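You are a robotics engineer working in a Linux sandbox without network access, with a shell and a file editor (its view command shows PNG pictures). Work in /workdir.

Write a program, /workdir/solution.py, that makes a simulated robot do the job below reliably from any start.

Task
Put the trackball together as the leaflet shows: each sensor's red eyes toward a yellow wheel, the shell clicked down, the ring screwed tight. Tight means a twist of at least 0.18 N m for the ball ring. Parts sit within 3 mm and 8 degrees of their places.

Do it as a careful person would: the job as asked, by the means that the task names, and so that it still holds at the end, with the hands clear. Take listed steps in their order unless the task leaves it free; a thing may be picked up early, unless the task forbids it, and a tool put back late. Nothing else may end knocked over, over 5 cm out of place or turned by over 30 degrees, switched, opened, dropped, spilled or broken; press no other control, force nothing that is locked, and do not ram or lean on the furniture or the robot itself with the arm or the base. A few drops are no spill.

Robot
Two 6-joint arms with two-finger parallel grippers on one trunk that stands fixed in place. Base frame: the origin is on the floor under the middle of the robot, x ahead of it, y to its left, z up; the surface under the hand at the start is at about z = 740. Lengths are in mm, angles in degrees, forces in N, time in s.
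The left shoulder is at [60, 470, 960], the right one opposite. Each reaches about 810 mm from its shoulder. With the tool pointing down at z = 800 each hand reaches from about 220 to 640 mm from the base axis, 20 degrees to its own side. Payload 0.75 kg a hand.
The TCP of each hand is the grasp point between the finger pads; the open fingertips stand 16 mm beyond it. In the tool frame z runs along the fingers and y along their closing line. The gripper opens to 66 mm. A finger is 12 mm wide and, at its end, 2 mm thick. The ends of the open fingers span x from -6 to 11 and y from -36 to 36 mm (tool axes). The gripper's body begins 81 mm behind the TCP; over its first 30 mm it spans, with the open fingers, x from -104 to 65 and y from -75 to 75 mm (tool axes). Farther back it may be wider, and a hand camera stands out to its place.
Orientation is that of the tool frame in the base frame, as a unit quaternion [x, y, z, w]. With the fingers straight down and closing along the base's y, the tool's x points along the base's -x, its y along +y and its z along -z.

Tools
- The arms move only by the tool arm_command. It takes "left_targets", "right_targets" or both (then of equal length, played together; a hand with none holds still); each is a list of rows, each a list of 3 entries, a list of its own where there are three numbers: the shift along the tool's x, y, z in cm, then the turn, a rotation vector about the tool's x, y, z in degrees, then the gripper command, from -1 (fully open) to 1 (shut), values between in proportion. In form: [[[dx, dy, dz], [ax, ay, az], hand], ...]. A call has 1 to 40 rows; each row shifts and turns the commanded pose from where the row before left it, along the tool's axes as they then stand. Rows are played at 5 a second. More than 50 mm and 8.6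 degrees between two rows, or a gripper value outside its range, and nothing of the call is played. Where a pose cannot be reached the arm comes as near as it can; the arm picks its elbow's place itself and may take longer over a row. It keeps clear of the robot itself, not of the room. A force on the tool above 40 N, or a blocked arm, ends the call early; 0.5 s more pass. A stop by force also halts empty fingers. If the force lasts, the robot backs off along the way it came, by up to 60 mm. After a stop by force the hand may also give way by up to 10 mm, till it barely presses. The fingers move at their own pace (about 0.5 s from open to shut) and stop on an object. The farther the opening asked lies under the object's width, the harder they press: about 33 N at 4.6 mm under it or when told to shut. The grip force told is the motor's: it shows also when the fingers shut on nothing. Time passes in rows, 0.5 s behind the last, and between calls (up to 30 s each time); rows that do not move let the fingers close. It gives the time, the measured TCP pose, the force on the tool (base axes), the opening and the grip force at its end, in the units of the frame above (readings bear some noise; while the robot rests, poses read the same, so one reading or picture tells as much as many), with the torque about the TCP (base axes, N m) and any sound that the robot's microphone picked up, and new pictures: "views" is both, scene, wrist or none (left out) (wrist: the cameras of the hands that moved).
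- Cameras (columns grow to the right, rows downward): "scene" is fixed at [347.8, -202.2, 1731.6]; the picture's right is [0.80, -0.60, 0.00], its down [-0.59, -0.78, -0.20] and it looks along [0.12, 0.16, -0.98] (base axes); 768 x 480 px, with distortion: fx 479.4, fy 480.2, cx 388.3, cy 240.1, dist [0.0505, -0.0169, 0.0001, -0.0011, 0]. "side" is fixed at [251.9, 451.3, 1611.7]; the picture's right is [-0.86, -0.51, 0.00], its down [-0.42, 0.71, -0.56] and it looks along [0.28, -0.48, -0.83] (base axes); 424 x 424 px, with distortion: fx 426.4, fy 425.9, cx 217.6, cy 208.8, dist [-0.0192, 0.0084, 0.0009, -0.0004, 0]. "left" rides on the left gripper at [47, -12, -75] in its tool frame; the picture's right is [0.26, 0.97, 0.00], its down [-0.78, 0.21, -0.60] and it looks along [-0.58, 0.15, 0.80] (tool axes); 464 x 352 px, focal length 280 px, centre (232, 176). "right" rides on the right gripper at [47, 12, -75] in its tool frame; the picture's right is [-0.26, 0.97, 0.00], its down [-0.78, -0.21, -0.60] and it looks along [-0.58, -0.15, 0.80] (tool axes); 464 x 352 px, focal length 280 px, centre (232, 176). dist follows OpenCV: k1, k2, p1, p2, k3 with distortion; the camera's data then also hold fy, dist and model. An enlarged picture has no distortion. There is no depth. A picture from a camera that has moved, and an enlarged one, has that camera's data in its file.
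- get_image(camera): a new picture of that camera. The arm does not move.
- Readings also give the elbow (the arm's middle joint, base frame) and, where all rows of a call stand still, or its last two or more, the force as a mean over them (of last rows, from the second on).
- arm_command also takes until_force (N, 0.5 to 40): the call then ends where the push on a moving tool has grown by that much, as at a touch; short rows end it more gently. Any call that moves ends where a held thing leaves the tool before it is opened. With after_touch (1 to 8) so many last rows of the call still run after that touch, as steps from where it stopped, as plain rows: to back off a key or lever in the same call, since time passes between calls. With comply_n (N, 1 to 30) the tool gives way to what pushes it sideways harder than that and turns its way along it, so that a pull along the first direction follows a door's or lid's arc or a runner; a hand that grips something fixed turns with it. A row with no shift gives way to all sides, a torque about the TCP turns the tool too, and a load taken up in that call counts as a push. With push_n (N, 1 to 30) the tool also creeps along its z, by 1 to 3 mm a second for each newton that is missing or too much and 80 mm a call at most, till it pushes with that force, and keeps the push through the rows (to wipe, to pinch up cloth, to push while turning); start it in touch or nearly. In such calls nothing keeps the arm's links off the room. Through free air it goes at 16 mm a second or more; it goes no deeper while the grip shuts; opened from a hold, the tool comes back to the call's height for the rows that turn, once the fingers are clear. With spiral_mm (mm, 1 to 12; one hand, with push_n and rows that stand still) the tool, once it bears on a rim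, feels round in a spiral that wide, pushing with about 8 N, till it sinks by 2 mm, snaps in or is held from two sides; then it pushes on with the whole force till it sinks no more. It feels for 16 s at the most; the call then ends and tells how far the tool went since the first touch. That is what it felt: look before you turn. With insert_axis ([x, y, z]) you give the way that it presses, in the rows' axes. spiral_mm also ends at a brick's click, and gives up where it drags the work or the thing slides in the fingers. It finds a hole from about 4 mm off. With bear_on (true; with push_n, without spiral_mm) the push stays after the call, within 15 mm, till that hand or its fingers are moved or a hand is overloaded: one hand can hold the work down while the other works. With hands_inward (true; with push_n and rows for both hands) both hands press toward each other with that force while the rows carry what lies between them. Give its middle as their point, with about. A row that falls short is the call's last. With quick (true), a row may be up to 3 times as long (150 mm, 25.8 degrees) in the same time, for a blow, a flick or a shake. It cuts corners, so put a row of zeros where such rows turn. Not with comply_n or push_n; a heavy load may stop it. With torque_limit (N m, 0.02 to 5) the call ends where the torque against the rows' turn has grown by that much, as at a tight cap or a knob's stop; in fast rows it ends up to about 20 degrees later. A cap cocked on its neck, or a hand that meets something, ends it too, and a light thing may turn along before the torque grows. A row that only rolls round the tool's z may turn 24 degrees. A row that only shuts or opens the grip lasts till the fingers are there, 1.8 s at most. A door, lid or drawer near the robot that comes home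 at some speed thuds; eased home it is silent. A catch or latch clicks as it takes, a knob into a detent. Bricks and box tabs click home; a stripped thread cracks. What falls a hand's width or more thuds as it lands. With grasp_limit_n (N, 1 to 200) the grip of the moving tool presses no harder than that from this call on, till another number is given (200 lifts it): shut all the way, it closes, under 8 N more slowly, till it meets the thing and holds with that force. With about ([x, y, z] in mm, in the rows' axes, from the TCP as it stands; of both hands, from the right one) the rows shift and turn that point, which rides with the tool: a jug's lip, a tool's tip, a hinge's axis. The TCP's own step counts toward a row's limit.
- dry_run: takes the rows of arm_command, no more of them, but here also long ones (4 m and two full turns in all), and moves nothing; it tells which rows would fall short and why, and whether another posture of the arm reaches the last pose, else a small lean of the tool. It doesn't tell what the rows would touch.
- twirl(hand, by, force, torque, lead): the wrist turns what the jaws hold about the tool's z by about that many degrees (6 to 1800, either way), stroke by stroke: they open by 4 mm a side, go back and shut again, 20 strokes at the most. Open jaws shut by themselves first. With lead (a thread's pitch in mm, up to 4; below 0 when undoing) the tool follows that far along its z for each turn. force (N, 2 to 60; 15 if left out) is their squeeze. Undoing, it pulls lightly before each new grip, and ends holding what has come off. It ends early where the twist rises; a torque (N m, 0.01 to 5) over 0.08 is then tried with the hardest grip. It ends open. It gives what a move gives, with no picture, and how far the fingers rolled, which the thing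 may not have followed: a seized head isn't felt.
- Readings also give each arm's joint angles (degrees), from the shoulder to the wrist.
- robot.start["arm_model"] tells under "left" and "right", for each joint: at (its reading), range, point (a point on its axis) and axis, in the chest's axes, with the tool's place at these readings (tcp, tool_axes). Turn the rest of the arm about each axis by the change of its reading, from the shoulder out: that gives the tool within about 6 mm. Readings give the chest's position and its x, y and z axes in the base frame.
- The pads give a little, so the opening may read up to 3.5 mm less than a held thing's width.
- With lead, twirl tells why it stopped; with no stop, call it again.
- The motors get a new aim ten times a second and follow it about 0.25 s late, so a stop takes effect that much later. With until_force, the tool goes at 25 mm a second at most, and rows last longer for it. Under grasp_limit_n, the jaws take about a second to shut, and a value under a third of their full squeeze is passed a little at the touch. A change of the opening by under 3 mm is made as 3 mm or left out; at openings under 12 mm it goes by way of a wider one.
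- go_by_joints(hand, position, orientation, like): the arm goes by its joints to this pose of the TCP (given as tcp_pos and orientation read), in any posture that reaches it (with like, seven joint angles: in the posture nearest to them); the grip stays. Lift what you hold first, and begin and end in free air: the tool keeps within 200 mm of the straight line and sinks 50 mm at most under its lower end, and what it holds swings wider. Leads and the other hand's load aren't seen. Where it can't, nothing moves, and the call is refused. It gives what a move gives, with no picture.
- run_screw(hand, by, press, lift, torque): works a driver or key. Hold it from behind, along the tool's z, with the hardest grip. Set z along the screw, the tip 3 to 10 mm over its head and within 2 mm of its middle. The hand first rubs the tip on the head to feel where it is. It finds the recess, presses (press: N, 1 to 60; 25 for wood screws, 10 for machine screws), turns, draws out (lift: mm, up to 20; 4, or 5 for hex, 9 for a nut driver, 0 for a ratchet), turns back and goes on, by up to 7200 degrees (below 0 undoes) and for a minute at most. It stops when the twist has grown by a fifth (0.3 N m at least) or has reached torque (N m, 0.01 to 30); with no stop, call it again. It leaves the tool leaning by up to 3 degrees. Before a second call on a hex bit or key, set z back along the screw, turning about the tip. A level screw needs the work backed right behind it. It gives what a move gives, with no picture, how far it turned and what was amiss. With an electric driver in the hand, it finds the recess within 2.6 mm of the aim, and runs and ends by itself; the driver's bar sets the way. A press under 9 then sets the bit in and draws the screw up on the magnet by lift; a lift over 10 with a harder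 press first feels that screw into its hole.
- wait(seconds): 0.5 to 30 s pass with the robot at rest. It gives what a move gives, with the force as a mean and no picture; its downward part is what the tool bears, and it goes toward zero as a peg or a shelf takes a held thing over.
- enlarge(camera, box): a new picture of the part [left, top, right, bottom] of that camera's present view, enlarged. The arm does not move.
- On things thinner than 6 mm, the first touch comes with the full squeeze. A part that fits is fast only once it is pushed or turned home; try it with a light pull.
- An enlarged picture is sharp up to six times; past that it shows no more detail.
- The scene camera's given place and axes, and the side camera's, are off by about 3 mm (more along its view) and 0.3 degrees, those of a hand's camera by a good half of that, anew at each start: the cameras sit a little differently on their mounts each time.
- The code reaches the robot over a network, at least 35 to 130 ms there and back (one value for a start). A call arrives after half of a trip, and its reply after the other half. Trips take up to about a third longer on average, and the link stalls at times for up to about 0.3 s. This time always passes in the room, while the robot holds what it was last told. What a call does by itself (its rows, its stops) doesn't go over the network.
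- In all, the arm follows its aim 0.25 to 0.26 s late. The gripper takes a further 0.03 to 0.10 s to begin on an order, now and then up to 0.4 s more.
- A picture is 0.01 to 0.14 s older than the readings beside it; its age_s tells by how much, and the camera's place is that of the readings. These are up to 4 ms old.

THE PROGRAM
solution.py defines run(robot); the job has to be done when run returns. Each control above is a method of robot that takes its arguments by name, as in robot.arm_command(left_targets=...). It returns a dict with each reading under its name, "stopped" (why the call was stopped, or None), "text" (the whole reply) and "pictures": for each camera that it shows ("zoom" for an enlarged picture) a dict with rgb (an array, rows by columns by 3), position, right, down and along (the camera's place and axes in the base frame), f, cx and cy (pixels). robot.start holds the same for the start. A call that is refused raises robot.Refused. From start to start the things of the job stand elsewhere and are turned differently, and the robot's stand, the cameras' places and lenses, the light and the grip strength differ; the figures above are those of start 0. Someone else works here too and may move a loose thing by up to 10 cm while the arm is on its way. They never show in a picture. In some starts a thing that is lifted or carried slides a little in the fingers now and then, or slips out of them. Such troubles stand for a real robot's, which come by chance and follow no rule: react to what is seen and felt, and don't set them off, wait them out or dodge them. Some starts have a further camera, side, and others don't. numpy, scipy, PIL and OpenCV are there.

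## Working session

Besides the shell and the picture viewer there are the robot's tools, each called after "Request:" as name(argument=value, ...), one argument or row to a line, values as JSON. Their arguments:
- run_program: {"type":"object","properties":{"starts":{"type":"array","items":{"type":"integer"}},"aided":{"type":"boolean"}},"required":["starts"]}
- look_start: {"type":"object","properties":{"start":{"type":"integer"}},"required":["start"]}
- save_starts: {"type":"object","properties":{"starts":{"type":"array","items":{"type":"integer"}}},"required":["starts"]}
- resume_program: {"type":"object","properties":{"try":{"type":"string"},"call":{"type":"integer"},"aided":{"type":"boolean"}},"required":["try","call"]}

Start 0 reads:
time_s: 0.0
left_tcp_pos: [278.3, 80.6, 1048.3]
left_orientation: [0.001, 1.0, 0.01, -0.005]
left_ft_force: [0.3, 1.0, 0.1]
left_wrist_torque: [0.02, 0.02, 0.01]
left_gripper_width: 66.0
left_grip_force: 0.1
left_joint angles: [60.7, 18.5, 0.0, 67.2, 0.0, 95.6, 60.5]
left_elbow: [134.0, 338.0, 1226.1]
right_tcp_pos: [308.2, -173.1, 1080.9]
right_orientation: [-0.004, 1.0, -0.008, -0.006]
right_ft_force: [0.2, -0.2, 0.8]
right_wrist_torque: [-0.02, 0.01, -0.03]
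right_gripper_width: 66.0
right_grip_force: 0.0
right_joint angles: [50.1, 6.3, 0.0, 78.1, 0.0, 96.7, 49.7]
right_elbow: [119.3, -398.9, 1252.0]
chest position: [0.0, 0.1, 960.0]
chest axes: [[1.0, 0.0004, 0.0], [-0.0004, 1.0, 0.0], [0.0, 0.0, 1.0]]
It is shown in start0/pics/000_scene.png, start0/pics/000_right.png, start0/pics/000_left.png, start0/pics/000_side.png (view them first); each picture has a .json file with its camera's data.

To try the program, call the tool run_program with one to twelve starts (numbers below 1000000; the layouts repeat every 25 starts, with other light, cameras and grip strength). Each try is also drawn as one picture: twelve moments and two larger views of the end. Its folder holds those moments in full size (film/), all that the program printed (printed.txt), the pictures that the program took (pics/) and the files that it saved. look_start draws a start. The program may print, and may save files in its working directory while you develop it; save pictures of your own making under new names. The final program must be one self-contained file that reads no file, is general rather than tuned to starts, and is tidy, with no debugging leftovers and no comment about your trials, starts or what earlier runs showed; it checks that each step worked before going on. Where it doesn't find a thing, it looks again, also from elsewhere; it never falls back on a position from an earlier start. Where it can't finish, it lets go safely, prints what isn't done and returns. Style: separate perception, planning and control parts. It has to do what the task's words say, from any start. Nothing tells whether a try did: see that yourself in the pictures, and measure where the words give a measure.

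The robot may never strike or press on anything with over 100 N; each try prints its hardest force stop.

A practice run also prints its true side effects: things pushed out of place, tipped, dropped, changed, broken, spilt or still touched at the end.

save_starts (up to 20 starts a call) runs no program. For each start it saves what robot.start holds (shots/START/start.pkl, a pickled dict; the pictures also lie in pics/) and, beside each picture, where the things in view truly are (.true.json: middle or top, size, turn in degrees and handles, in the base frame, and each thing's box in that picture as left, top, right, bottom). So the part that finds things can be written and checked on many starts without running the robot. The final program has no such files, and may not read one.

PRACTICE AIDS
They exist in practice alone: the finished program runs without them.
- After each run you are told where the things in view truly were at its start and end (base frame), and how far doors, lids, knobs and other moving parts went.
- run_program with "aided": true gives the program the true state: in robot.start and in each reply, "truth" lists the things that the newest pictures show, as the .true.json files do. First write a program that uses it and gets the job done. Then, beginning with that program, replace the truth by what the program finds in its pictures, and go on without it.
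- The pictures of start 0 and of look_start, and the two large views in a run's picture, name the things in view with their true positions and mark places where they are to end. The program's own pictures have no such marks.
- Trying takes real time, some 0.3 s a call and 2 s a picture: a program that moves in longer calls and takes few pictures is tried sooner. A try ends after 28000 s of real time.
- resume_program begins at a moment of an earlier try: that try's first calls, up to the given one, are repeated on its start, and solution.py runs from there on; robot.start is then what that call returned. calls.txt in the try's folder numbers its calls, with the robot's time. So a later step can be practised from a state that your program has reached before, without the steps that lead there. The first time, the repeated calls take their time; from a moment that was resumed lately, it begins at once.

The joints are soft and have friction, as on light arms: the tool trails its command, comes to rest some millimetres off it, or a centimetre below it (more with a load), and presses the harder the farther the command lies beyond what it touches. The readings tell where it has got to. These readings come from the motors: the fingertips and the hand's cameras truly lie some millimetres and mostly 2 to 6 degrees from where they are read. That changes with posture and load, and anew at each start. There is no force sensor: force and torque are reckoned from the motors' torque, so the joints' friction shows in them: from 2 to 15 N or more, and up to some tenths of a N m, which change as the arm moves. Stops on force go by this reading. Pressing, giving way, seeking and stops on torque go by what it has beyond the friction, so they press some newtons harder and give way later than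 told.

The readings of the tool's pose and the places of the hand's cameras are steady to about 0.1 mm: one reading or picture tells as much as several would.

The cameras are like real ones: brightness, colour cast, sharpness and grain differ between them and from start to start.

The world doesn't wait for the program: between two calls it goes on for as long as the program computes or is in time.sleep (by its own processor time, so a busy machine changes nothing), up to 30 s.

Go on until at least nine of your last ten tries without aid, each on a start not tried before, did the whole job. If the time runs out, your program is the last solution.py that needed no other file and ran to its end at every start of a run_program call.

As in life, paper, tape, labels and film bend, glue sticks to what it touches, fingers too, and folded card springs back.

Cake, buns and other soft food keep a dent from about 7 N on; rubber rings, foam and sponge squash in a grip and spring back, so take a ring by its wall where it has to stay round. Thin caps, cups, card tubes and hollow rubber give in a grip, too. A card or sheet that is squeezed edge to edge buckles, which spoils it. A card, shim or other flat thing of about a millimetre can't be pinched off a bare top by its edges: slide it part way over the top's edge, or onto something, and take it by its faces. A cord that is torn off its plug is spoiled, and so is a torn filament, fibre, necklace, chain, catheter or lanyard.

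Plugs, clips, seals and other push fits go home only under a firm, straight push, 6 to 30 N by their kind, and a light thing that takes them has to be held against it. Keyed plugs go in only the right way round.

```bash
cd /workdir; ls -laR . | head -50; cat start0/pics/*.json; nproc; free -g; python3 -c "import cv2, scipy, numpy; print(cv2.__version__, scipy.__version__, numpy.__version__)"
```

```text
.:
total 16
drwxr-xr-x  4 agent agent 4096 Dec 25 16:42 .
drwxr-xr-x 22 root  root  4096 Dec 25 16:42 ..
drwxr-xr-x  2 agent agent 4096 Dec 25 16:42 pics
drwxr-xr-x  3 agent agent 4096 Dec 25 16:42 start0

./pics:
total 8
drwxr-xr-x 2 agent agent 4096 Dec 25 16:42 .
drwxr-xr-x 4 agent agent 4096 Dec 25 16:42 ..

./start0:
total 12
drwxr-xr-x 3 agent agent 4096 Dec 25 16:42 .
drwxr-xr-x 4 agent agent 4096 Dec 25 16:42 ..
drwxr-xr-x 2 agent agent 4096 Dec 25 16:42 pics

./start0/pics:
total 1272
drwxr-xr-x 2 agent agent   4096 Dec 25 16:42 .
drwxr-xr-x 3 agent agent   4096 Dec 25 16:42 ..
-rw-r--r-- 1 agent agent    194 Jan  1  1970 000_left.json
-rw-r--r-- 1 agent agent 219146 Jan  1  1970 000_left.png
-rw-r--r-- 1 agent agent    197 Jan  1  1970 000_right.json
-rw-r--r-- 1 agent agent 239672 Jan  1  1970 000_right.png
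-rw-r--r-- 1 agent agent    275 Jan  1  1970 000_scene.json
-rw-r--r-- 1 agent agent 537739 Jan  1  1970 000_scene.png
-rw-r--r-- 1 agent agent    274 Jan  1  1970 000_side.json
-rw-r--r-- 1 agent agent 274117 Jan  1  1970 000_side.png
{"position": [232.5, 66.5, 1124.5], "right": [-0.2526, 0.9673, 0.0211], "down": [0.7833, 0.1917, 0.5913], "along": [0.5679, 0.166, -0.8062], "f": 280.4, "cx": 232.0, "cy": 176.0, "age_s": 0.042}{"position": [261.9, -160.0, 1155.4], "right": [0.2503, 0.968, -0.0183], "down": [0.7844, -0.1917, 0.5899], "along": [0.5674, -0.162, -0.8073], "f": 280.4, "cx": 232.0, "cy": 176.0, "age_s": 0.041}{"position": [347.8, -202.2, 1731.6], "right": [0.799, -0.6014, 0.0], "down": [-0.5894, -0.7831, -0.1984], "along": [0.1193, 0.1585, -0.9801], "f": 479.4, "cx": 388.3, "cy": 240.1, "fy": 480.2, "dist": [0.0505, -0.0169, 0.0001, -0.0011, 0], "model": "radial", "age_s": 0.109}{"position": [251.9, 451.3, 1611.7], "right": [-0.8598, -0.5106, 0.0], "down": [-0.4244, 0.7147, -0.556], "along": [0.2839, -0.478, -0.8312], "f": 426.4, "cx": 217.6, "cy": 208.8, "fy": 425.9, "dist": [-0.0192, 0.0084, 0.0009, -0.0004, 0], "model": "radial", "age_s": 0.081}2
               total        used        free      shared  buff/cache   available
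Mem:               3           0           3           0           0           3
Swap:              0           0           0
4.12.0 1.16.1 2.3.5
```

View /workdir/start0/pics/000_scene.png

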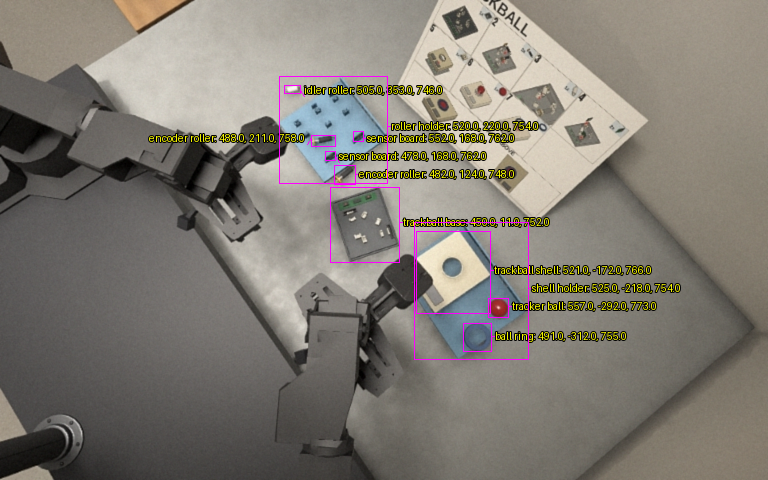

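View /workdir/start0/pics/000_right.png

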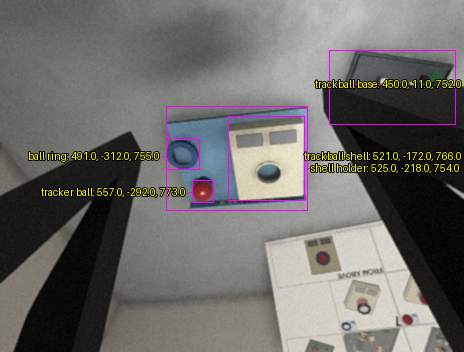

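View /workdir/start0/pics/000_left.png

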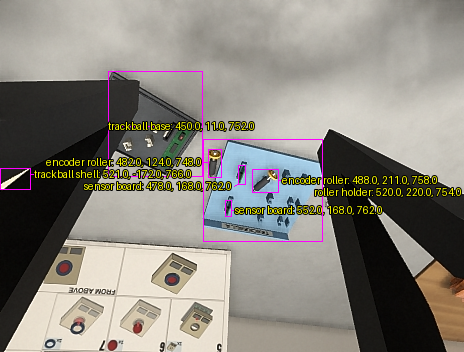

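View /workdir/start0/pics/000_side.png

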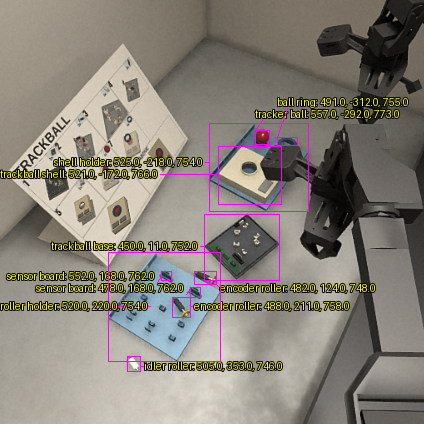

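Request:
save_starts(
  starts=[0,1,2,3,4,5,6,7,8,9,10,11,12,13,14,15,16,17,18,19],
)

```text
shots/0: start.pkl, pics/000_scene.true.json, pics/000_right.true.json, pics/000_left.true.json, pics/000_side.true.json
shots/1: start.pkl, pics/000_scene.true.json, pics/000_right.true.json, pics/000_left.true.json, pics/000_side.true.json
shots/2: start.pkl, pics/000_scene.true.json, pics/000_right.true.json, pics/000_left.true.json, pics/000_side.true.json
shots/3: start.pkl, pics/000_scene.true.json, pics/000_right.true.json, pics/000_left.true.json, pics/000_side.true.json
shots/4: start.pkl, pics/000_scene.true.json, pics/000_right.true.json, pics/000_left.true.json, pics/000_side.true.json
shots/5: start.pkl, pics/000_scene.true.json, pics/000_right.true.json, pics/000_left.true.json, pics/000_side.true.json
shots/6: start.pkl, pics/000_scene.true.json, pics/000_right.true.json, pics/000_left.true.json, pics/000_side.true.json
shots/7: start.pkl, pics/000_scene.true.json, pics/000_right.true.json, pics/000_left.true.json, pics/000_side.true.json
shots/8: start.pkl, pics/000_scene.true.json, pics/000_right.true.json, pics/000_left.true.json, pics/000_side.true.json
shots/9: start.pkl, pics/000_scene.true.json, pics/000_right.true.json, pics/000_left.true.json, pics/000_side.true.json
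shots/10: start.pkl, pics/000_scene.true.json, pics/000_right.true.json, pics/000_left.true.json, pics/000_side.true.json
shots/11: start.pkl, pics/000_scene.true.json, pics/000_right.true.json, pics/000_left.true.json, pics/000_side.true.json
shots/12: start.pkl, pics/000_scene.true.json, pics/000_right.true.json, pics/000_left.true.json, pics/000_side.true.json
shots/13: start.pkl, pics/000_scene.true.json, pics/000_right.true.json, pics/000_left.true.json, pics/000_side.true.json
shots/14: start.pkl, pics/000_scene.true.json, pics/000_right.true.json, pics/000_left.true.json, pics/000_side.true.json
shots/15: start.pkl, pics/000_scene.true.json, pics/000_right.true.json, pics/000_left.true.json, pics/000_side.true.json
shots/16: start.pkl, pics/000_scene.true.json, pics/000_right.true.json, pics/000_left.true.json, pics/000_side.true.json
shots/17: start.pkl, pics/000_scene.true.json, pics/000_right.true.json, pics/000_left.true.json, pics/000_side.true.json
shots/18: start.pkl, pics/000_scene.true.json, pics/000_right.true.json, pics/000_left.true.json, pics/000_side.true.json
shots/19: start.pkl, pics/000_scene.true.json, pics/000_right.true.json, pics/000_left.true.json, pics/000_side.true.json
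```

```bash
cd /workdir; ls -R shots | head -40; cat shots/0/pics/*scene.true.json; python3 -c "
import pickle
s=pickle.load(open('shots/0/start.pkl','rb'))
for k,v in s.items():
    if k=='pictures':
        for c,p in v.items(): print(c,{a:(b if a!='rgb' else b.shape) for a,b in p.items()})
    else: print(k,':',v)
"
```

```text
shots:
0
1
10
11
12
13
14
15
16
17
18
19
2
3
4
5
6
7
8
9

shots/0:
pics
start.pkl

shots/0/pics:
000_left.json
000_left.png
000_left.true.json
000_right.json
000_right.png
000_right.true.json
000_scene.json
000_scene.png
000_scene.true.json
000_side.json
000_side.png
000_side.true.json

{"time_s": 0.0, "things": [{"name": "trackball base", "centre": [450.0, 11.0, 752.0], "size": [110.0, 135.0, 24.0], "yaw": 162.0, "tilt": 0, "foot_top_z": [740.0, 763.0], "box": [330, 187, 399, 262]}, {"name": "encoder roller", "centre": [482.0, 124.0, 748.0], "size": [52.0, 20.0, 20.0], "yaw": 6.0, "tilt": 10, "foot_top_z": [734.0, 762.0], "box": [334, 165, 355, 184]}, {"name": "sensor board", "centre": [552.0, 168.0, 762.0], "size": [6.0, 24.0, 24.0], "yaw": -90.0, "tilt": 2, "foot_top_z": [750.0, 774.0], "box": [353, 131, 363, 141]}, {"name": "encoder roller", "centre": [488.0, 211.0, 758.0], "size": [52.0, 20.0, 20.0], "yaw": -23.0, "tilt": 68, "foot_top_z": [742.0, 773.0], "box": [311, 135, 335, 146]}, {"name": "sensor board", "centre": [478.0, 168.0, 762.0], "size": [6.0, 24.0, 24.0], "yaw": -90.0, "tilt": 2, "foot_top_z": [750.0, 774.0], "box": [325, 151, 335, 160]}, {"name": "idler roller", "centre": [505.0, 353.0, 746.0], "size": [35.0, 12.0, 12.0], "yaw": -20.0, "tilt": 56, "foot_top_z": [738.0, 754.0], "box": [284, 85, 300, 93]}, {"name": "tracker ball", "centre": [557.0, -292.0, 773.0], "size": [38.0, 38.0, 38.0], "yaw": -93.0, "tilt": 0, "foot_top_z":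 [754.0, 792.0], "box": [488, 298, 508, 317]}, {"name": "trackball shell", "centre": [521.0, -172.0, 766.0], "size": [110.0, 135.0, 32.0], "yaw": -93.0, "tilt": 0, "foot_top_z": [750.0, 782.0], "box": [416, 231, 490, 313]}, {"name": "ball ring", "centre": [491.0, -312.0, 755.0], "size": [54.0, 54.0, 10.0], "yaw": 76.0, "tilt": 0, "foot_top_z": [750.0, 760.0], "box": [463, 323, 491, 351]}, {"name": "shell holder", "centre": [525.0, -218.0, 754.0], "size": [220.0, 170.0, 28.0], "yaw": -93.0, "tilt": 0, "foot_top_z": [740.0, 768.0], "box": [414, 222, 528, 359]}, {"name": "roller holder", "centre": [520.0, 220.0, 754.0], "size": [170.0, 170.0, 28.0], "yaw": -90.0, "tilt": 0, "foot_top_z": [740.0, 768.0], "box": [279, 76, 387, 183]}]}stopped : None
text : time_s: 0.0
left_tcp_pos: [278.3, 80.6, 1048.3]
left_orientation: [0.001, 1.0, 0.01, -0.005]
left_ft_force: [0.3, 1.0, 0.1]
left_wrist_torque: [0.02, 0.02, 0.01]
left_gripper_width: 66.0
left_grip_force: 0.1
left_joint angles: [60.7, 18.5, 0.0, 67.2, 0.0, 95.6, 60.5]
left_elbow: [134.0, 338.0, 1226.1]
right_tcp_pos: [308.2, -173.1, 1080.9]
right_orientation: [-0.004, 1.0, -0.008, -0.006]
right_ft_force: [0.2, -0.2, 0.8]
right_wrist_torque: [-0.02, 0.01, -0.03]
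right_gripper_width: 66.0
right_grip_force: 0.0
right_joint angles: [50.1, 6.3, 0.0, 78.1, 0.0, 96.7, 49.7]
right_elbow: [119.3, -398.9, 1252.0]
chest position: [0.0, 0.1, 960.0]
chest axes: [[1.0, 0.0004, 0.0], [-0.0004, 1.0, 0.0], [0.0, 0.0, 1.0]]
time_s : 0.0
left_tcp_pos : [278.3, 80.6, 1048.3]
left_orientation : [0.001, 1.0, 0.01, -0.005]
left_ft_force : [0.3, 1.0, 0.1]
left_wrist_torque : [0.02, 0.02, 0.01]
left_gripper_width : 66.0
left_grip_force : 0.1
left_joint angles : [60.7, 18.5, 0.0, 67.2, 0.0, 95.6, 60.5]
left_elbow : [134.0, 338.0, 1226.1]
right_tcp_pos : [308.2, -173.1, 1080.9]
right_orientation : [-0.004, 1.0, -0.008, -0.006]
right_ft_force : [0.2, -0.2, 0.8]
right_wrist_torque : [-0.02, 0.01, -0.03]
right_gripper_width : 66.0
right_grip_force : 0.0
right_joint angles : [50.1, 6.3, 0.0, 78.1, 0.0, 96.7, 49.7]
right_elbow : [119.3, -398.9, 1252.0]
chest position : [0.0, 0.1, 960.0]
chest axes : [[1.0, 0.0004, 0.0], [-0.0004, 1.0, 0.0], [0.0, 0.0, 1.0]]
scene {'position': array([ 347.8, -202.2, 1731.6]), 'right': array([ 0.799 , -0.6014,  0.    ]), 'down': array([-0.5894, -0.7831, -0.1984]), 'along': array([ 0.1193,  0.1585, -0.9801]), 'f': 479.4, 'cx': 388.3, 'cy': 240.1, 'fy': 480.2, 'dist': array([ 0.0505, -0.0169,  0.0001, -0.0011,  0.    ]), 'model': 'radial', 'age_s': 0.109, 'rgb': (480, 768, 3)}
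right {'position': array([ 261.9, -160. , 1155.4]), 'right': array([ 0.2503,  0.968 , -0.0183]), 'down': array([ 0.7844, -0.1917,  0.5899]), 'along': array([ 0.5674, -0.162 , -0.8073]), 'f': 280.4, 'cx': 232.0, 'cy': 176.0, 'age_s': 0.041, 'rgb': (352, 464, 3)}
left {'position': array([ 232.5,   66.5, 1124.5]), 'right': array([-0.2526,  0.9673,  0.0211]), 'down': array([0.7833, 0.1917, 0.5913]), 'along': array([ 0.5679,  0.166 , -0.8062]), 'f': 280.4, 'cx': 232.0, 'cy': 176.0, 'age_s': 0.042, 'rgb': (352, 464, 3)}
side {'position': array([ 251.9,  451.3, 1611.7]), 'right': array([-0.8598, -0.5106,  0.    ]), 'down': array([-0.4244,  0.7147, -0.556 ]), 'along': array([ 0.2839, -0.478 , -0.8312]), 'f': 426.4, 'cx': 217.6, 'cy': 208.8, 'fy': 425.9, 'dist': array([-0.0192,  0.0084,  0.0009, -0.0004,  0.    ]), 'model': 'radial', 'age_s': 0.081, 'rgb': (424, 424, 3)}
arm_model : {'left': {'at': [60.71, 18.5, 0.0, 67.22, 0.04, 95.55, 60.5], 'range': [[-175.0, 175.0], [-104.0, 70.0], [0.0, 0.0], [2.0, 178.0], [-175.0, 175.0], [-105.0, 126.0], [-175.0, 175.0]], 'point': [[60.0, 470.0, -48.0], [60.0, 470.0, 0.0], [60.0, 470.0, 0.0], [134.2, 337.7, 265.6], [231.8, 163.8, 280.6], [280.6, 76.8, 288.0], [279.4, 78.8, 183.3]], 'axis': [[0.0, 0.0, -1.0], [0.8722, 0.4892, 0.0], [0.0, 0.0, 0.0], [0.8722, 0.4892, 0.0], [-0.4879, 0.8697, -0.0747], [0.8722, 0.4892, -0.0008], [0.0115, -0.0189, 0.9998]], 'slides': [False, False, False, False, False, False, False], 'tcp': [278.3, 80.6, 88.3], 'tool_axes': [[-0.9999, 0.0029, 0.0108], [0.0031, 0.9998, 0.0189], [-0.0107, 0.0189, -0.9998]]}, 'right': {'at': [50.13, 6.32, 0.0, 78.12, -0.02, 96.71, 49.74], 'range': [[-175.0, 175.0], [-104.0, 70.0], [0.0, 0.0], [2.0, 178.0], [-175.0, 175.0], [-105.0, 126.0], [-175.0, 175.0]], 'point': [[60.0, -470.0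, -48.1], [60.0, -470.0, 0.0], [60.0, -470.0, 0.0], [119.1, -399.2, 291.6], [246.7, -246.5, 311.0], [310.5, -170.1, 320.7], [309.2, -171.7, 216.0]], 'axis': [[0.0, 0.0, 1.0], [-0.7675, 0.641, 0.0], [0.0, 0.0, 0.0], [-0.7675, 0.641, 0.0], [0.638, 0.7639, 0.0969], [-0.7675, 0.6411, -0.0003], [-0.0125, -0.0155, -0.9998]], 'slides': [False, False, False, False, False, False, False], 'tcp': [308.1, -173.2, 121.0], 'tool_axes': [[-0.9999, -0.006, 0.0118], [-0.0061, 0.9999, -0.0155], [-0.0118, -0.0155, -0.9998]]}}
```

Request:
save_starts(
  starts=[20,21,22,23,24,25,26,27,28,29],
)

```text
shots/20: start.pkl, pics/000_scene.true.json, pics/000_right.true.json, pics/000_left.true.json, pics/000_side.true.json
shots/21: start.pkl, pics/000_scene.true.json, pics/000_right.true.json, pics/000_left.true.json, pics/000_side.true.json
shots/22: start.pkl, pics/000_scene.true.json, pics/000_right.true.json, pics/000_left.true.json, pics/000_side.true.json
shots/23: start.pkl, pics/000_scene.true.json, pics/000_right.true.json, pics/000_left.true.json, pics/000_side.true.json
shots/24: start.pkl, pics/000_scene.true.json, pics/000_right.true.json, pics/000_left.true.json, pics/000_side.true.json
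shots/25: start.pkl, pics/000_scene.true.json, pics/000_right.true.json, pics/000_left.true.json, pics/000_side.true.json
shots/26: start.pkl, pics/000_scene.true.json, pics/000_right.true.json, pics/000_left.true.json, pics/000_side.true.json
shots/27: start.pkl, pics/000_scene.true.json, pics/000_right.true.json, pics/000_left.true.json, pics/000_side.true.json
shots/28: start.pkl, pics/000_scene.true.json, pics/000_right.true.json, pics/000_left.true.json, pics/000_side.true.json
shots/29: start.pkl, pics/000_scene.true.json, pics/000_right.true.json, pics/000_left.true.json, pics/000_side.true.json
```

```bash
cd /workdir; cat > truths.py <<'E'
import json,glob,sys
for s in map(int,sys.argv[1:]):
    print('--',s, [c for c in ('scene','side','left','right') if glob.glob(f'shots/{s}/pics/000_{c}.png')])
    seen=[]
    for c in ('scene','side','left','right'):
        try: t=json.load(open(f'shots/{s}/pics/000_{c}.true.json'))
        except: continue
        for th in t['things']:
            k=(th['name'],tuple(th['centre']))
            if k in seen: continue
            seen.append(k)
            print('  ',th['name'].ljust(16),th['centre'],th['size'],'yaw',th['yaw'],'tilt',th['tilt'],th['foot_top_z'],{a:b for a,b in th.items() if a not in('name','centre','size','yaw','tilt','foot_top_z','box')})
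E
python3 truths.py 0 1 2 3 4 5 6 7 8 9 10 11
```

```text
-- 0 ['scene', 'side', 'left', 'right']
   trackball base   [450.0, 11.0, 752.0] [110.0, 135.0, 24.0] yaw 162.0 tilt 0 [740.0, 763.0] {}
   encoder roller   [482.0, 124.0, 748.0] [52.0, 20.0, 20.0] yaw 6.0 tilt 10 [734.0, 762.0] {}
   sensor board     [552.0, 168.0, 762.0] [6.0, 24.0, 24.0] yaw -90.0 tilt 2 [750.0, 774.0] {}
   encoder roller   [488.0, 211.0, 758.0] [52.0, 20.0, 20.0] yaw -23.0 tilt 68 [742.0, 773.0] {}
   sensor board     [478.0, 168.0, 762.0] [6.0, 24.0, 24.0] yaw -90.0 tilt 2 [750.0, 774.0] {}
   idler roller     [505.0, 353.0, 746.0] [35.0, 12.0, 12.0] yaw -20.0 tilt 56 [738.0, 754.0] {}
   tracker ball     [557.0, -292.0, 773.0] [38.0, 38.0, 38.0] yaw -93.0 tilt 0 [754.0, 792.0] {}
   trackball shell  [521.0, -172.0, 766.0] [110.0, 135.0, 32.0] yaw -93.0 tilt 0 [750.0, 782.0] {}
   ball ring        [491.0, -312.0, 755.0] [54.0, 54.0, 10.0] yaw 76.0 tilt 0 [750.0, 760.0] {}
   shell holder     [525.0, -218.0, 754.0] [220.0, 170.0, 28.0] yaw -93.0 tilt 0 [740.0, 768.0] {}
   roller holder    [520.0, 220.0, 754.0] [170.0, 170.0, 28.0] yaw -90.0 tilt 0 [740.0, 768.0] {}
-- 1 ['scene', 'side', 'left', 'right']
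   trackball base   [494.0, 50.0, 752.0] [110.0, 135.0, 24.0] yaw -100.0 tilt 0 [740.0, 763.0] {}
   encoder roller   [515.0, 258.0, 763.0] [52.0, 20.0, 20.0] yaw -90.0 tilt 11 [751.0, 775.0] {}
   sensor board     [502.0, 168.0, 762.0] [6.0, 24.0, 24.0] yaw -90.0 tilt 2 [750.0, 774.0] {}
   encoder roller   [373.0, 187.0, 748.0] [52.0, 20.0, 20.0] yaw 88.0 tilt 13 [733.0, 762.0] {}
   sensor board     [428.0, 168.0, 762.0] [6.0, 24.0, 24.0] yaw -90.0 tilt 2 [750.0, 774.0] {}
   idler roller     [375.0, 277.0, 746.0] [35.0, 12.0, 12.0] yaw 96.0 tilt 0 [740.0, 752.0] {}
   tracker ball     [534.0, -254.0, 769.0] [38.0, 38.0, 38.0] yaw -131.0 tilt 0 [750.0, 788.0] {}
   trackball shell  [403.0, -99.0, 765.0] [110.0, 135.0, 32.0] yaw -80.0 tilt 6 [740.0, 790.0] {}
   ball ring        [384.0, -208.0, 755.0] [54.0, 54.0, 10.0] yaw 18.0 tilt 0 [750.0, 760.0] {}
   shell holder     [458.0, -160.0, 754.0] [220.0, 170.0, 28.0] yaw -80.0 tilt 0 [740.0, 768.0] {}
   roller holder    [470.0, 220.0, 754.0] [170.0, 170.0, 28.0] yaw -90.0 tilt 0 [740.0, 768.0] {}
-- 2 ['scene', 'side', 'left', 'right']
   trackball base   [468.0, 28.0, 752.0] [110.0, 135.0, 24.0] yaw -87.0 tilt 0 [740.0, 763.0] {}
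   encoder roller   [540.0, 254.0, 763.0] [52.0, 20.0, 20.0] yaw -93.0 tilt 11 [751.0, 775.0] {}
   sensor board     [522.0, 164.0, 762.0] [6.0, 24.0, 24.0] yaw -93.0 tilt 2 [750.0, 774.0] {}
   encoder roller   [495.0, 336.0, 748.0] [52.0, 20.0, 20.0] yaw -159.0 tilt 170 [734.0, 762.0] {}
   sensor board     [448.0, 168.0, 762.0] [6.0, 24.0, 24.0] yaw -93.0 tilt 2 [750.0, 774.0] {}
   idler roller     [475.0, 248.0, 756.0] [35.0, 12.0, 12.0] yaw 146.0 tilt 0 [750.0, 762.0] {}
   tracker ball     [556.0, -272.0, 773.0] [38.0, 38.0, 38.0] yaw -90.0 tilt 0 [754.0, 792.0] {}
   trackball shell  [485.0, -136.0, 766.0] [110.0, 135.0, 32.0] yaw -26.0 tilt 0 [750.0, 782.0] {}
   ball ring        [485.0, -305.0, 755.0] [54.0, 54.0, 10.0] yaw -141.0 tilt 0 [750.0, 760.0] {}
   roller holder    [493.0, 218.0, 754.0] [170.0, 170.0, 28.0] yaw -93.0 tilt 0 [740.0, 768.0] {}
   shell holder     [520.0, -200.0, 754.0] [220.0, 170.0, 28.0] yaw -90.0 tilt 0 [740.0, 768.0] {}
-- 3 ['scene', 'side', 'left', 'right']
   trackball base   [503.0, 30.0, 752.0] [110.0, 135.0, 24.0] yaw -94.0 tilt 0 [740.0, 763.0] {}
   encoder roller   [587.0, 295.0, 756.0] [52.0, 20.0, 20.0] yaw -114.0 tilt 11 [744.0, 768.0] {}
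   sensor board     [552.0, 168.0, 762.0] [6.0, 24.0, 24.0] yaw -90.0 tilt 2 [750.0, 774.0] {}
   encoder roller   [446.0, 139.0, 757.0] [52.0, 20.0, 20.0] yaw -174.0 tilt 7 [744.0, 771.0] {}
   sensor board     [478.0, 167.0, 762.0] [6.0, 24.0, 24.0] yaw -90.0 tilt 2 [750.0, 774.0] {}
   idler roller     [566.0, 122.0, 749.0] [35.0, 12.0, 12.0] yaw -67.0 tilt 25 [736.0, 761.0] {}
   tracker ball     [570.0, -276.0, 773.0] [38.0, 38.0, 38.0] yaw -64.0 tilt 6 [751.0, 794.0] {}
   trackball shell  [490.0, -140.0, 766.0] [110.0, 135.0, 32.0] yaw 42.0 tilt 0 [750.0, 782.0] {}
   ball ring        [425.0, -292.0, 753.0] [54.0, 54.0, 10.0] yaw 111.0 tilt 17 [739.0, 766.0] {}
   shell holder     [515.0, -205.0, 754.0] [220.0, 170.0, 28.0] yaw -95.0 tilt 0 [740.0, 768.0] {}
   roller holder    [520.0, 220.0, 754.0] [170.0, 170.0, 28.0] yaw -90.0 tilt 0 [740.0, 768.0] {}
-- 4 ['scene', 'side', 'left', 'right']
   trackball base   [496.0, -30.0, 752.0] [110.0, 135.0, 24.0] yaw -99.0 tilt 0 [740.0, 763.0] {}
   encoder roller   [550.0, 197.0, 758.0] [52.0, 20.0, 20.0] yaw 80.0 tilt 34 [741.0, 774.0] {}
   sensor board     [552.0, 118.0, 762.0] [6.0, 24.0, 24.0] yaw -90.0 tilt 2 [750.0, 774.0] {}
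   encoder roller   [425.0, 209.0, 752.0] [52.0, 20.0, 20.0] yaw 134.0 tilt 75 [731.0, 773.0] {}
   sensor board     [478.0, 118.0, 762.0] [6.0, 24.0, 24.0] yaw -90.0 tilt 2 [750.0, 774.0] {}
   idler roller     [466.0, 170.0, 756.0] [35.0, 12.0, 12.0] yaw -27.0 tilt 11 [749.0, 763.0] {}
   tracker ball     [478.0, -303.0, 769.0] [38.0, 38.0, 38.0] yaw 11.0 tilt 0 [750.0, 788.0] {}
   trackball shell  [512.0, -209.0, 766.0] [110.0, 135.0, 32.0] yaw -83.0 tilt 0 [750.0, 782.0] {}
   ball ring        [497.0, -370.0, 754.0] [54.0, 54.0, 10.0] yaw -161.0 tilt 21 [738.0, 771.0] {}
   shell holder     [524.0, -253.0, 754.0] [220.0, 170.0, 28.0] yaw -83.0 tilt 0 [740.0, 768.0] {}
   roller holder    [520.0, 170.0, 754.0] [170.0, 170.0, 28.0] yaw -90.0 tilt 0 [740.0, 768.0] {}
-- 5 ['scene', 'side', 'left', 'right']
   trackball base   [486.0, 16.0, 752.0] [110.0, 135.0, 24.0] yaw 9.0 tilt 0 [740.0, 763.0] {}
   encoder roller   [434.0, 276.0, 752.0] [52.0, 20.0, 20.0] yaw -159.0 tilt 28 [731.0, 774.0] {}
   sensor board     [574.0, 159.0, 762.0] [6.0, 24.0, 24.0] yaw -84.0 tilt 2 [750.0, 774.0] {}
   encoder roller   [383.0, 174.0, 748.0] [52.0, 20.0, 20.0] yaw -38.0 tilt 170 [734.0, 762.0] {}
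   sensor board     [500.0, 151.0, 762.0] [6.0, 24.0, 24.0] yaw -84.0 tilt 2 [750.0, 774.0] {}
   idler roller     [525.0, 234.0, 756.0] [35.0, 12.0, 12.0] yaw 18.0 tilt 11 [749.0, 763.0] {}
   tracker ball     [574.0, -210.0, 769.0] [38.0, 38.0, 38.0] yaw 10.0 tilt 70 [738.0, 800.0] {}
   trackball shell  [435.0, -166.0, 766.0] [110.0, 135.0, 32.0] yaw 91.0 tilt 7 [740.0, 791.0] {}
   ball ring        [459.0, -274.0, 755.0] [54.0, 54.0, 10.0] yaw -155.0 tilt 0 [750.0, 760.0] {}
   shell holder     [531.0, -197.0, 754.0] [220.0, 170.0, 28.0] yaw -83.0 tilt 0 [740.0, 768.0] {}
   roller holder    [537.0, 208.0, 754.0] [170.0, 170.0, 28.0] yaw -84.0 tilt 0 [740.0, 768.0] {}
-- 6 ['scene', 'side', 'left', 'right']
   trackball base   [459.0, 29.0, 752.0] [110.0, 135.0, 24.0] yaw 111.0 tilt 0 [740.0, 763.0] {}
   encoder roller   [572.0, 207.0, 758.0] [52.0, 20.0, 20.0] yaw 75.0 tilt 13 [743.0, 772.0] {}
   sensor board     [552.0, 168.0, 762.0] [6.0, 24.0, 24.0] yaw -90.0 tilt 2 [750.0, 774.0] {}
   encoder roller   [518.0, 258.0, 763.0] [52.0, 20.0, 20.0] yaw -90.0 tilt 11 [751.0, 775.0] {}
   sensor board     [478.0, 168.0, 762.0] [6.0, 24.0, 24.0] yaw -90.0 tilt 2 [750.0, 774.0] {}
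   idler roller     [422.0, 199.0, 749.0] [35.0, 12.0, 12.0] yaw 152.0 tilt 24 [736.0, 761.0] {}
   tracker ball     [536.0, -311.0, 773.0] [38.0, 38.0, 38.0] yaw -99.0 tilt 0 [754.0, 792.0] {}
   trackball shell  [463.0, -180.0, 766.0] [110.0, 135.0, 32.0] yaw 48.0 tilt 0 [750.0, 782.0] {}
   ball ring        [455.0, -319.0, 755.0] [54.0, 54.0, 10.0] yaw 32.0 tilt 0 [750.0, 760.0] {}
   shell holder     [511.0, -234.0, 754.0] [220.0, 170.0, 28.0] yaw -99.0 tilt 0 [740.0, 768.0] {}
   roller holder    [520.0, 220.0, 754.0] [170.0, 170.0, 28.0] yaw -90.0 tilt 0 [740.0, 768.0] {}
   trackball leaflet [743.0, -31.0, 873.0] [420.0, 193.0, 265.0] yaw -92.0 tilt 0 [740.0, 1005.0] {}
-- 7 ['scene', 'side', 'left', 'right']
   trackball base   [551.0, -22.0, 752.0] [110.0, 135.0, 24.0] yaw -98.0 tilt 0 [740.0, 763.0] {}
   encoder roller   [582.0, 232.0, 758.0] [52.0, 20.0, 20.0] yaw 88.0 tilt 38 [741.0, 774.0] {}
   sensor board     [552.0, 118.0, 762.0] [6.0, 24.0, 24.0] yaw -90.0 tilt 2 [750.0, 774.0] {}
   encoder roller   [518.0, 208.0, 763.0] [52.0, 20.0, 20.0] yaw -90.0 tilt 11 [751.0, 775.0] {}
   sensor board     [478.0, 118.0, 762.0] [6.0, 24.0, 24.0] yaw -90.0 tilt 2 [750.0, 774.0] {}
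   idler roller     [440.0, 75.0, 751.0] [35.0, 12.0, 12.0] yaw 65.0 tilt 30 [736.0, 765.0] {}
   tracker ball     [567.0, -313.0, 773.0] [38.0, 38.0, 38.0] yaw -77.0 tilt 0 [754.0, 792.0] {}
   trackball shell  [478.0, -202.0, 766.0] [110.0, 135.0, 32.0] yaw 152.0 tilt 0 [750.0, 782.0] {}
   ball ring        [445.0, -354.0, 753.0] [54.0, 54.0, 10.0] yaw -5.0 tilt 18 [738.0, 768.0] {}
   shell holder     [516.0, -251.0, 754.0] [220.0, 170.0, 28.0] yaw -77.0 tilt 0 [740.0, 768.0] {}
   roller holder    [520.0, 170.0, 754.0] [170.0, 170.0, 28.0] yaw -90.0 tilt 0 [740.0, 768.0] {}
-- 8 ['scene', 'side', 'left', 'right']
   trackball base   [495.0, -27.0, 752.0] [110.0, 135.0, 24.0] yaw 87.0 tilt 0 [740.0, 763.0] {}
   encoder roller   [535.0, 211.0, 763.0] [52.0, 20.0, 20.0] yaw -81.0 tilt 11 [751.0, 775.0] {}
   sensor board     [536.0, 120.0, 762.0] [6.0, 24.0, 24.0] yaw -81.0 tilt 2 [750.0, 774.0] {}
   encoder roller   [489.0, 204.0, 763.0] [52.0, 20.0, 20.0] yaw -81.0 tilt 11 [751.0, 775.0] {}
   sensor board     [463.0, 109.0, 762.0] [6.0, 24.0, 24.0] yaw -81.0 tilt 2 [750.0, 774.0] {}
   idler roller     [516.0, 71.0, 749.0] [35.0, 12.0, 12.0] yaw -118.0 tilt 94 [738.0, 760.0] {}
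   tracker ball     [582.0, -317.0, 773.0] [38.0, 38.0, 38.0] yaw -124.0 tilt 3 [752.0, 793.0] {}
   trackball shell  [444.0, -191.0, 765.0] [110.0, 135.0, 32.0] yaw 47.0 tilt 6 [740.0, 791.0] {}
   ball ring        [435.0, -367.0, 751.0] [54.0, 54.0, 10.0] yaw -40.0 tilt 13 [740.0, 762.0] {}
   shell holder     [520.0, -250.0, 754.0] [220.0, 170.0, 28.0] yaw -90.0 tilt 0 [740.0, 768.0] {}
   roller holder    [497.0, 167.0, 754.0] [170.0, 170.0, 28.0] yaw -81.0 tilt 0 [740.0, 768.0] {}
-- 9 ['scene', 'side', 'left', 'right']
   trackball base   [554.0, 23.0, 752.0] [110.0, 135.0, 24.0] yaw -102.0 tilt 0 [740.0, 763.0] {}
   encoder roller   [515.0, 314.0, 752.0] [52.0, 20.0, 20.0] yaw 142.0 tilt 25 [732.0, 773.0] {}
   sensor board     [552.0, 170.0, 762.0] [6.0, 24.0, 24.0] yaw -86.0 tilt 2 [750.0, 774.0] {}
   encoder roller   [479.0, 240.0, 758.0] [52.0, 20.0, 20.0] yaw 117.0 tilt 23 [742.0, 773.0] {}
   sensor board     [478.0, 165.0, 762.0] [6.0, 24.0, 24.0] yaw -86.0 tilt 2 [750.0, 774.0] {}
   idler roller     [479.0, 80.0, 746.0] [35.0, 12.0, 12.0] yaw -174.0 tilt 101 [739.0, 753.0] {}
   tracker ball     [559.0, -301.0, 769.0] [38.0, 38.0, 38.0] yaw 87.0 tilt 5 [748.0, 790.0] {}
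   trackball shell  [543.0, -152.0, 766.0] [110.0, 135.0, 32.0] yaw -96.0 tilt 0 [750.0, 782.0] {}
   ball ring        [495.0, -261.0, 755.0] [54.0, 54.0, 10.0] yaw 84.0 tilt 0 [750.0, 760.0] {}
   shell holder     [545.0, -198.0, 754.0] [220.0, 170.0, 28.0] yaw -96.0 tilt 0 [740.0, 768.0] {}
   roller holder    [517.0, 221.0, 754.0] [170.0, 170.0, 28.0] yaw -86.0 tilt 0 [740.0, 768.0] {}
-- 10 ['scene', 'side', 'left', 'right']
   trackball base   [578.0, 31.0, 752.0] [110.0, 135.0, 24.0] yaw -35.0 tilt 0 [740.0, 763.0] {}
   encoder roller   [564.0, 258.0, 758.0] [52.0, 20.0, 20.0] yaw 23.0 tilt 79 [743.0, 772.0] {}
   sensor board     [552.0, 167.0, 762.0] [6.0, 24.0, 24.0] yaw -90.0 tilt 3 [750.0, 774.0] {}
   encoder roller   [535.0, 338.0, 748.0] [52.0, 20.0, 20.0] yaw -164.0 tilt 167 [733.0, 762.0] {}
   sensor board     [478.0, 167.0, 762.0] [6.0, 24.0, 24.0] yaw -90.0 tilt 3 [750.0, 774.0] {}
   idler roller     [492.0, 207.0, 756.0] [35.0, 12.0, 12.0] yaw -161.0 tilt 11 [749.0, 763.0] {}
   tracker ball     [568.0, -304.0, 772.0] [38.0, 38.0, 38.0] yaw 141.0 tilt 2 [752.0, 792.0] {}
   trackball shell  [514.0, -171.0, 766.0] [110.0, 135.0, 32.0] yaw -96.0 tilt 0 [750.0, 782.0] {}
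   ball ring        [446.0, -317.0, 755.0] [54.0, 54.0, 10.0] yaw -155.0 tilt 0 [750.0, 760.0] {}
   shell holder     [516.0, -217.0, 754.0] [220.0, 170.0, 28.0] yaw -96.0 tilt 0 [740.0, 768.0] {}
   roller holder    [520.0, 220.0, 754.0] [170.0, 170.0, 28.0] yaw -90.0 tilt 0 [740.0, 768.0] {}
-- 11 ['scene', 'side', 'left', 'right']
   trackball base   [508.0, 26.0, 752.0] [110.0, 135.0, 24.0] yaw -106.0 tilt 0 [740.0, 763.0] {}
   encoder roller   [548.0, 133.0, 748.0] [52.0, 20.0, 20.0] yaw 179.0 tilt 10 [734.0, 762.0] {}
   sensor board     [502.0, 171.0, 762.0] [6.0, 24.0, 24.0] yaw -87.0 tilt 2 [750.0, 774.0] {}
   encoder roller   [368.0, 129.0, 748.0] [52.0, 20.0, 20.0] yaw -58.0 tilt 112 [732.0, 763.0] {}
   sensor board     [428.0, 167.0, 762.0] [6.0, 24.0, 24.0] yaw -87.0 tilt 2 [750.0, 774.0] {}
   idler roller     [494.0, 107.0, 746.0] [35.0, 12.0, 12.0] yaw 59.0 tilt 126 [738.0, 754.0] {}
   tracker ball     [507.0, -214.0, 769.0] [38.0, 38.0, 38.0] yaw -37.0 tilt 105 [741.0, 797.0] {}
   trackball shell  [455.0, -131.0, 766.0] [110.0, 135.0, 32.0] yaw 4.0 tilt 0 [750.0, 782.0] {}
   ball ring        [378.0, -276.0, 753.0] [54.0, 54.0, 10.0] yaw -33.0 tilt 18 [737.0, 769.0] {}
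   shell holder     [470.0, -200.0, 754.0] [220.0, 170.0, 28.0] yaw -90.0 tilt 0 [740.0, 768.0] {}
   roller holder    [467.0, 221.0, 754.0] [170.0, 170.0, 28.0] yaw -87.0 tilt 0 [740.0, 768.0] {}
   trackball leaflet [742.0, 112.0, 873.0] [420.0, 193.0, 265.0] yaw -82.0 tilt 0 [740.0, 1005.0] {}
```

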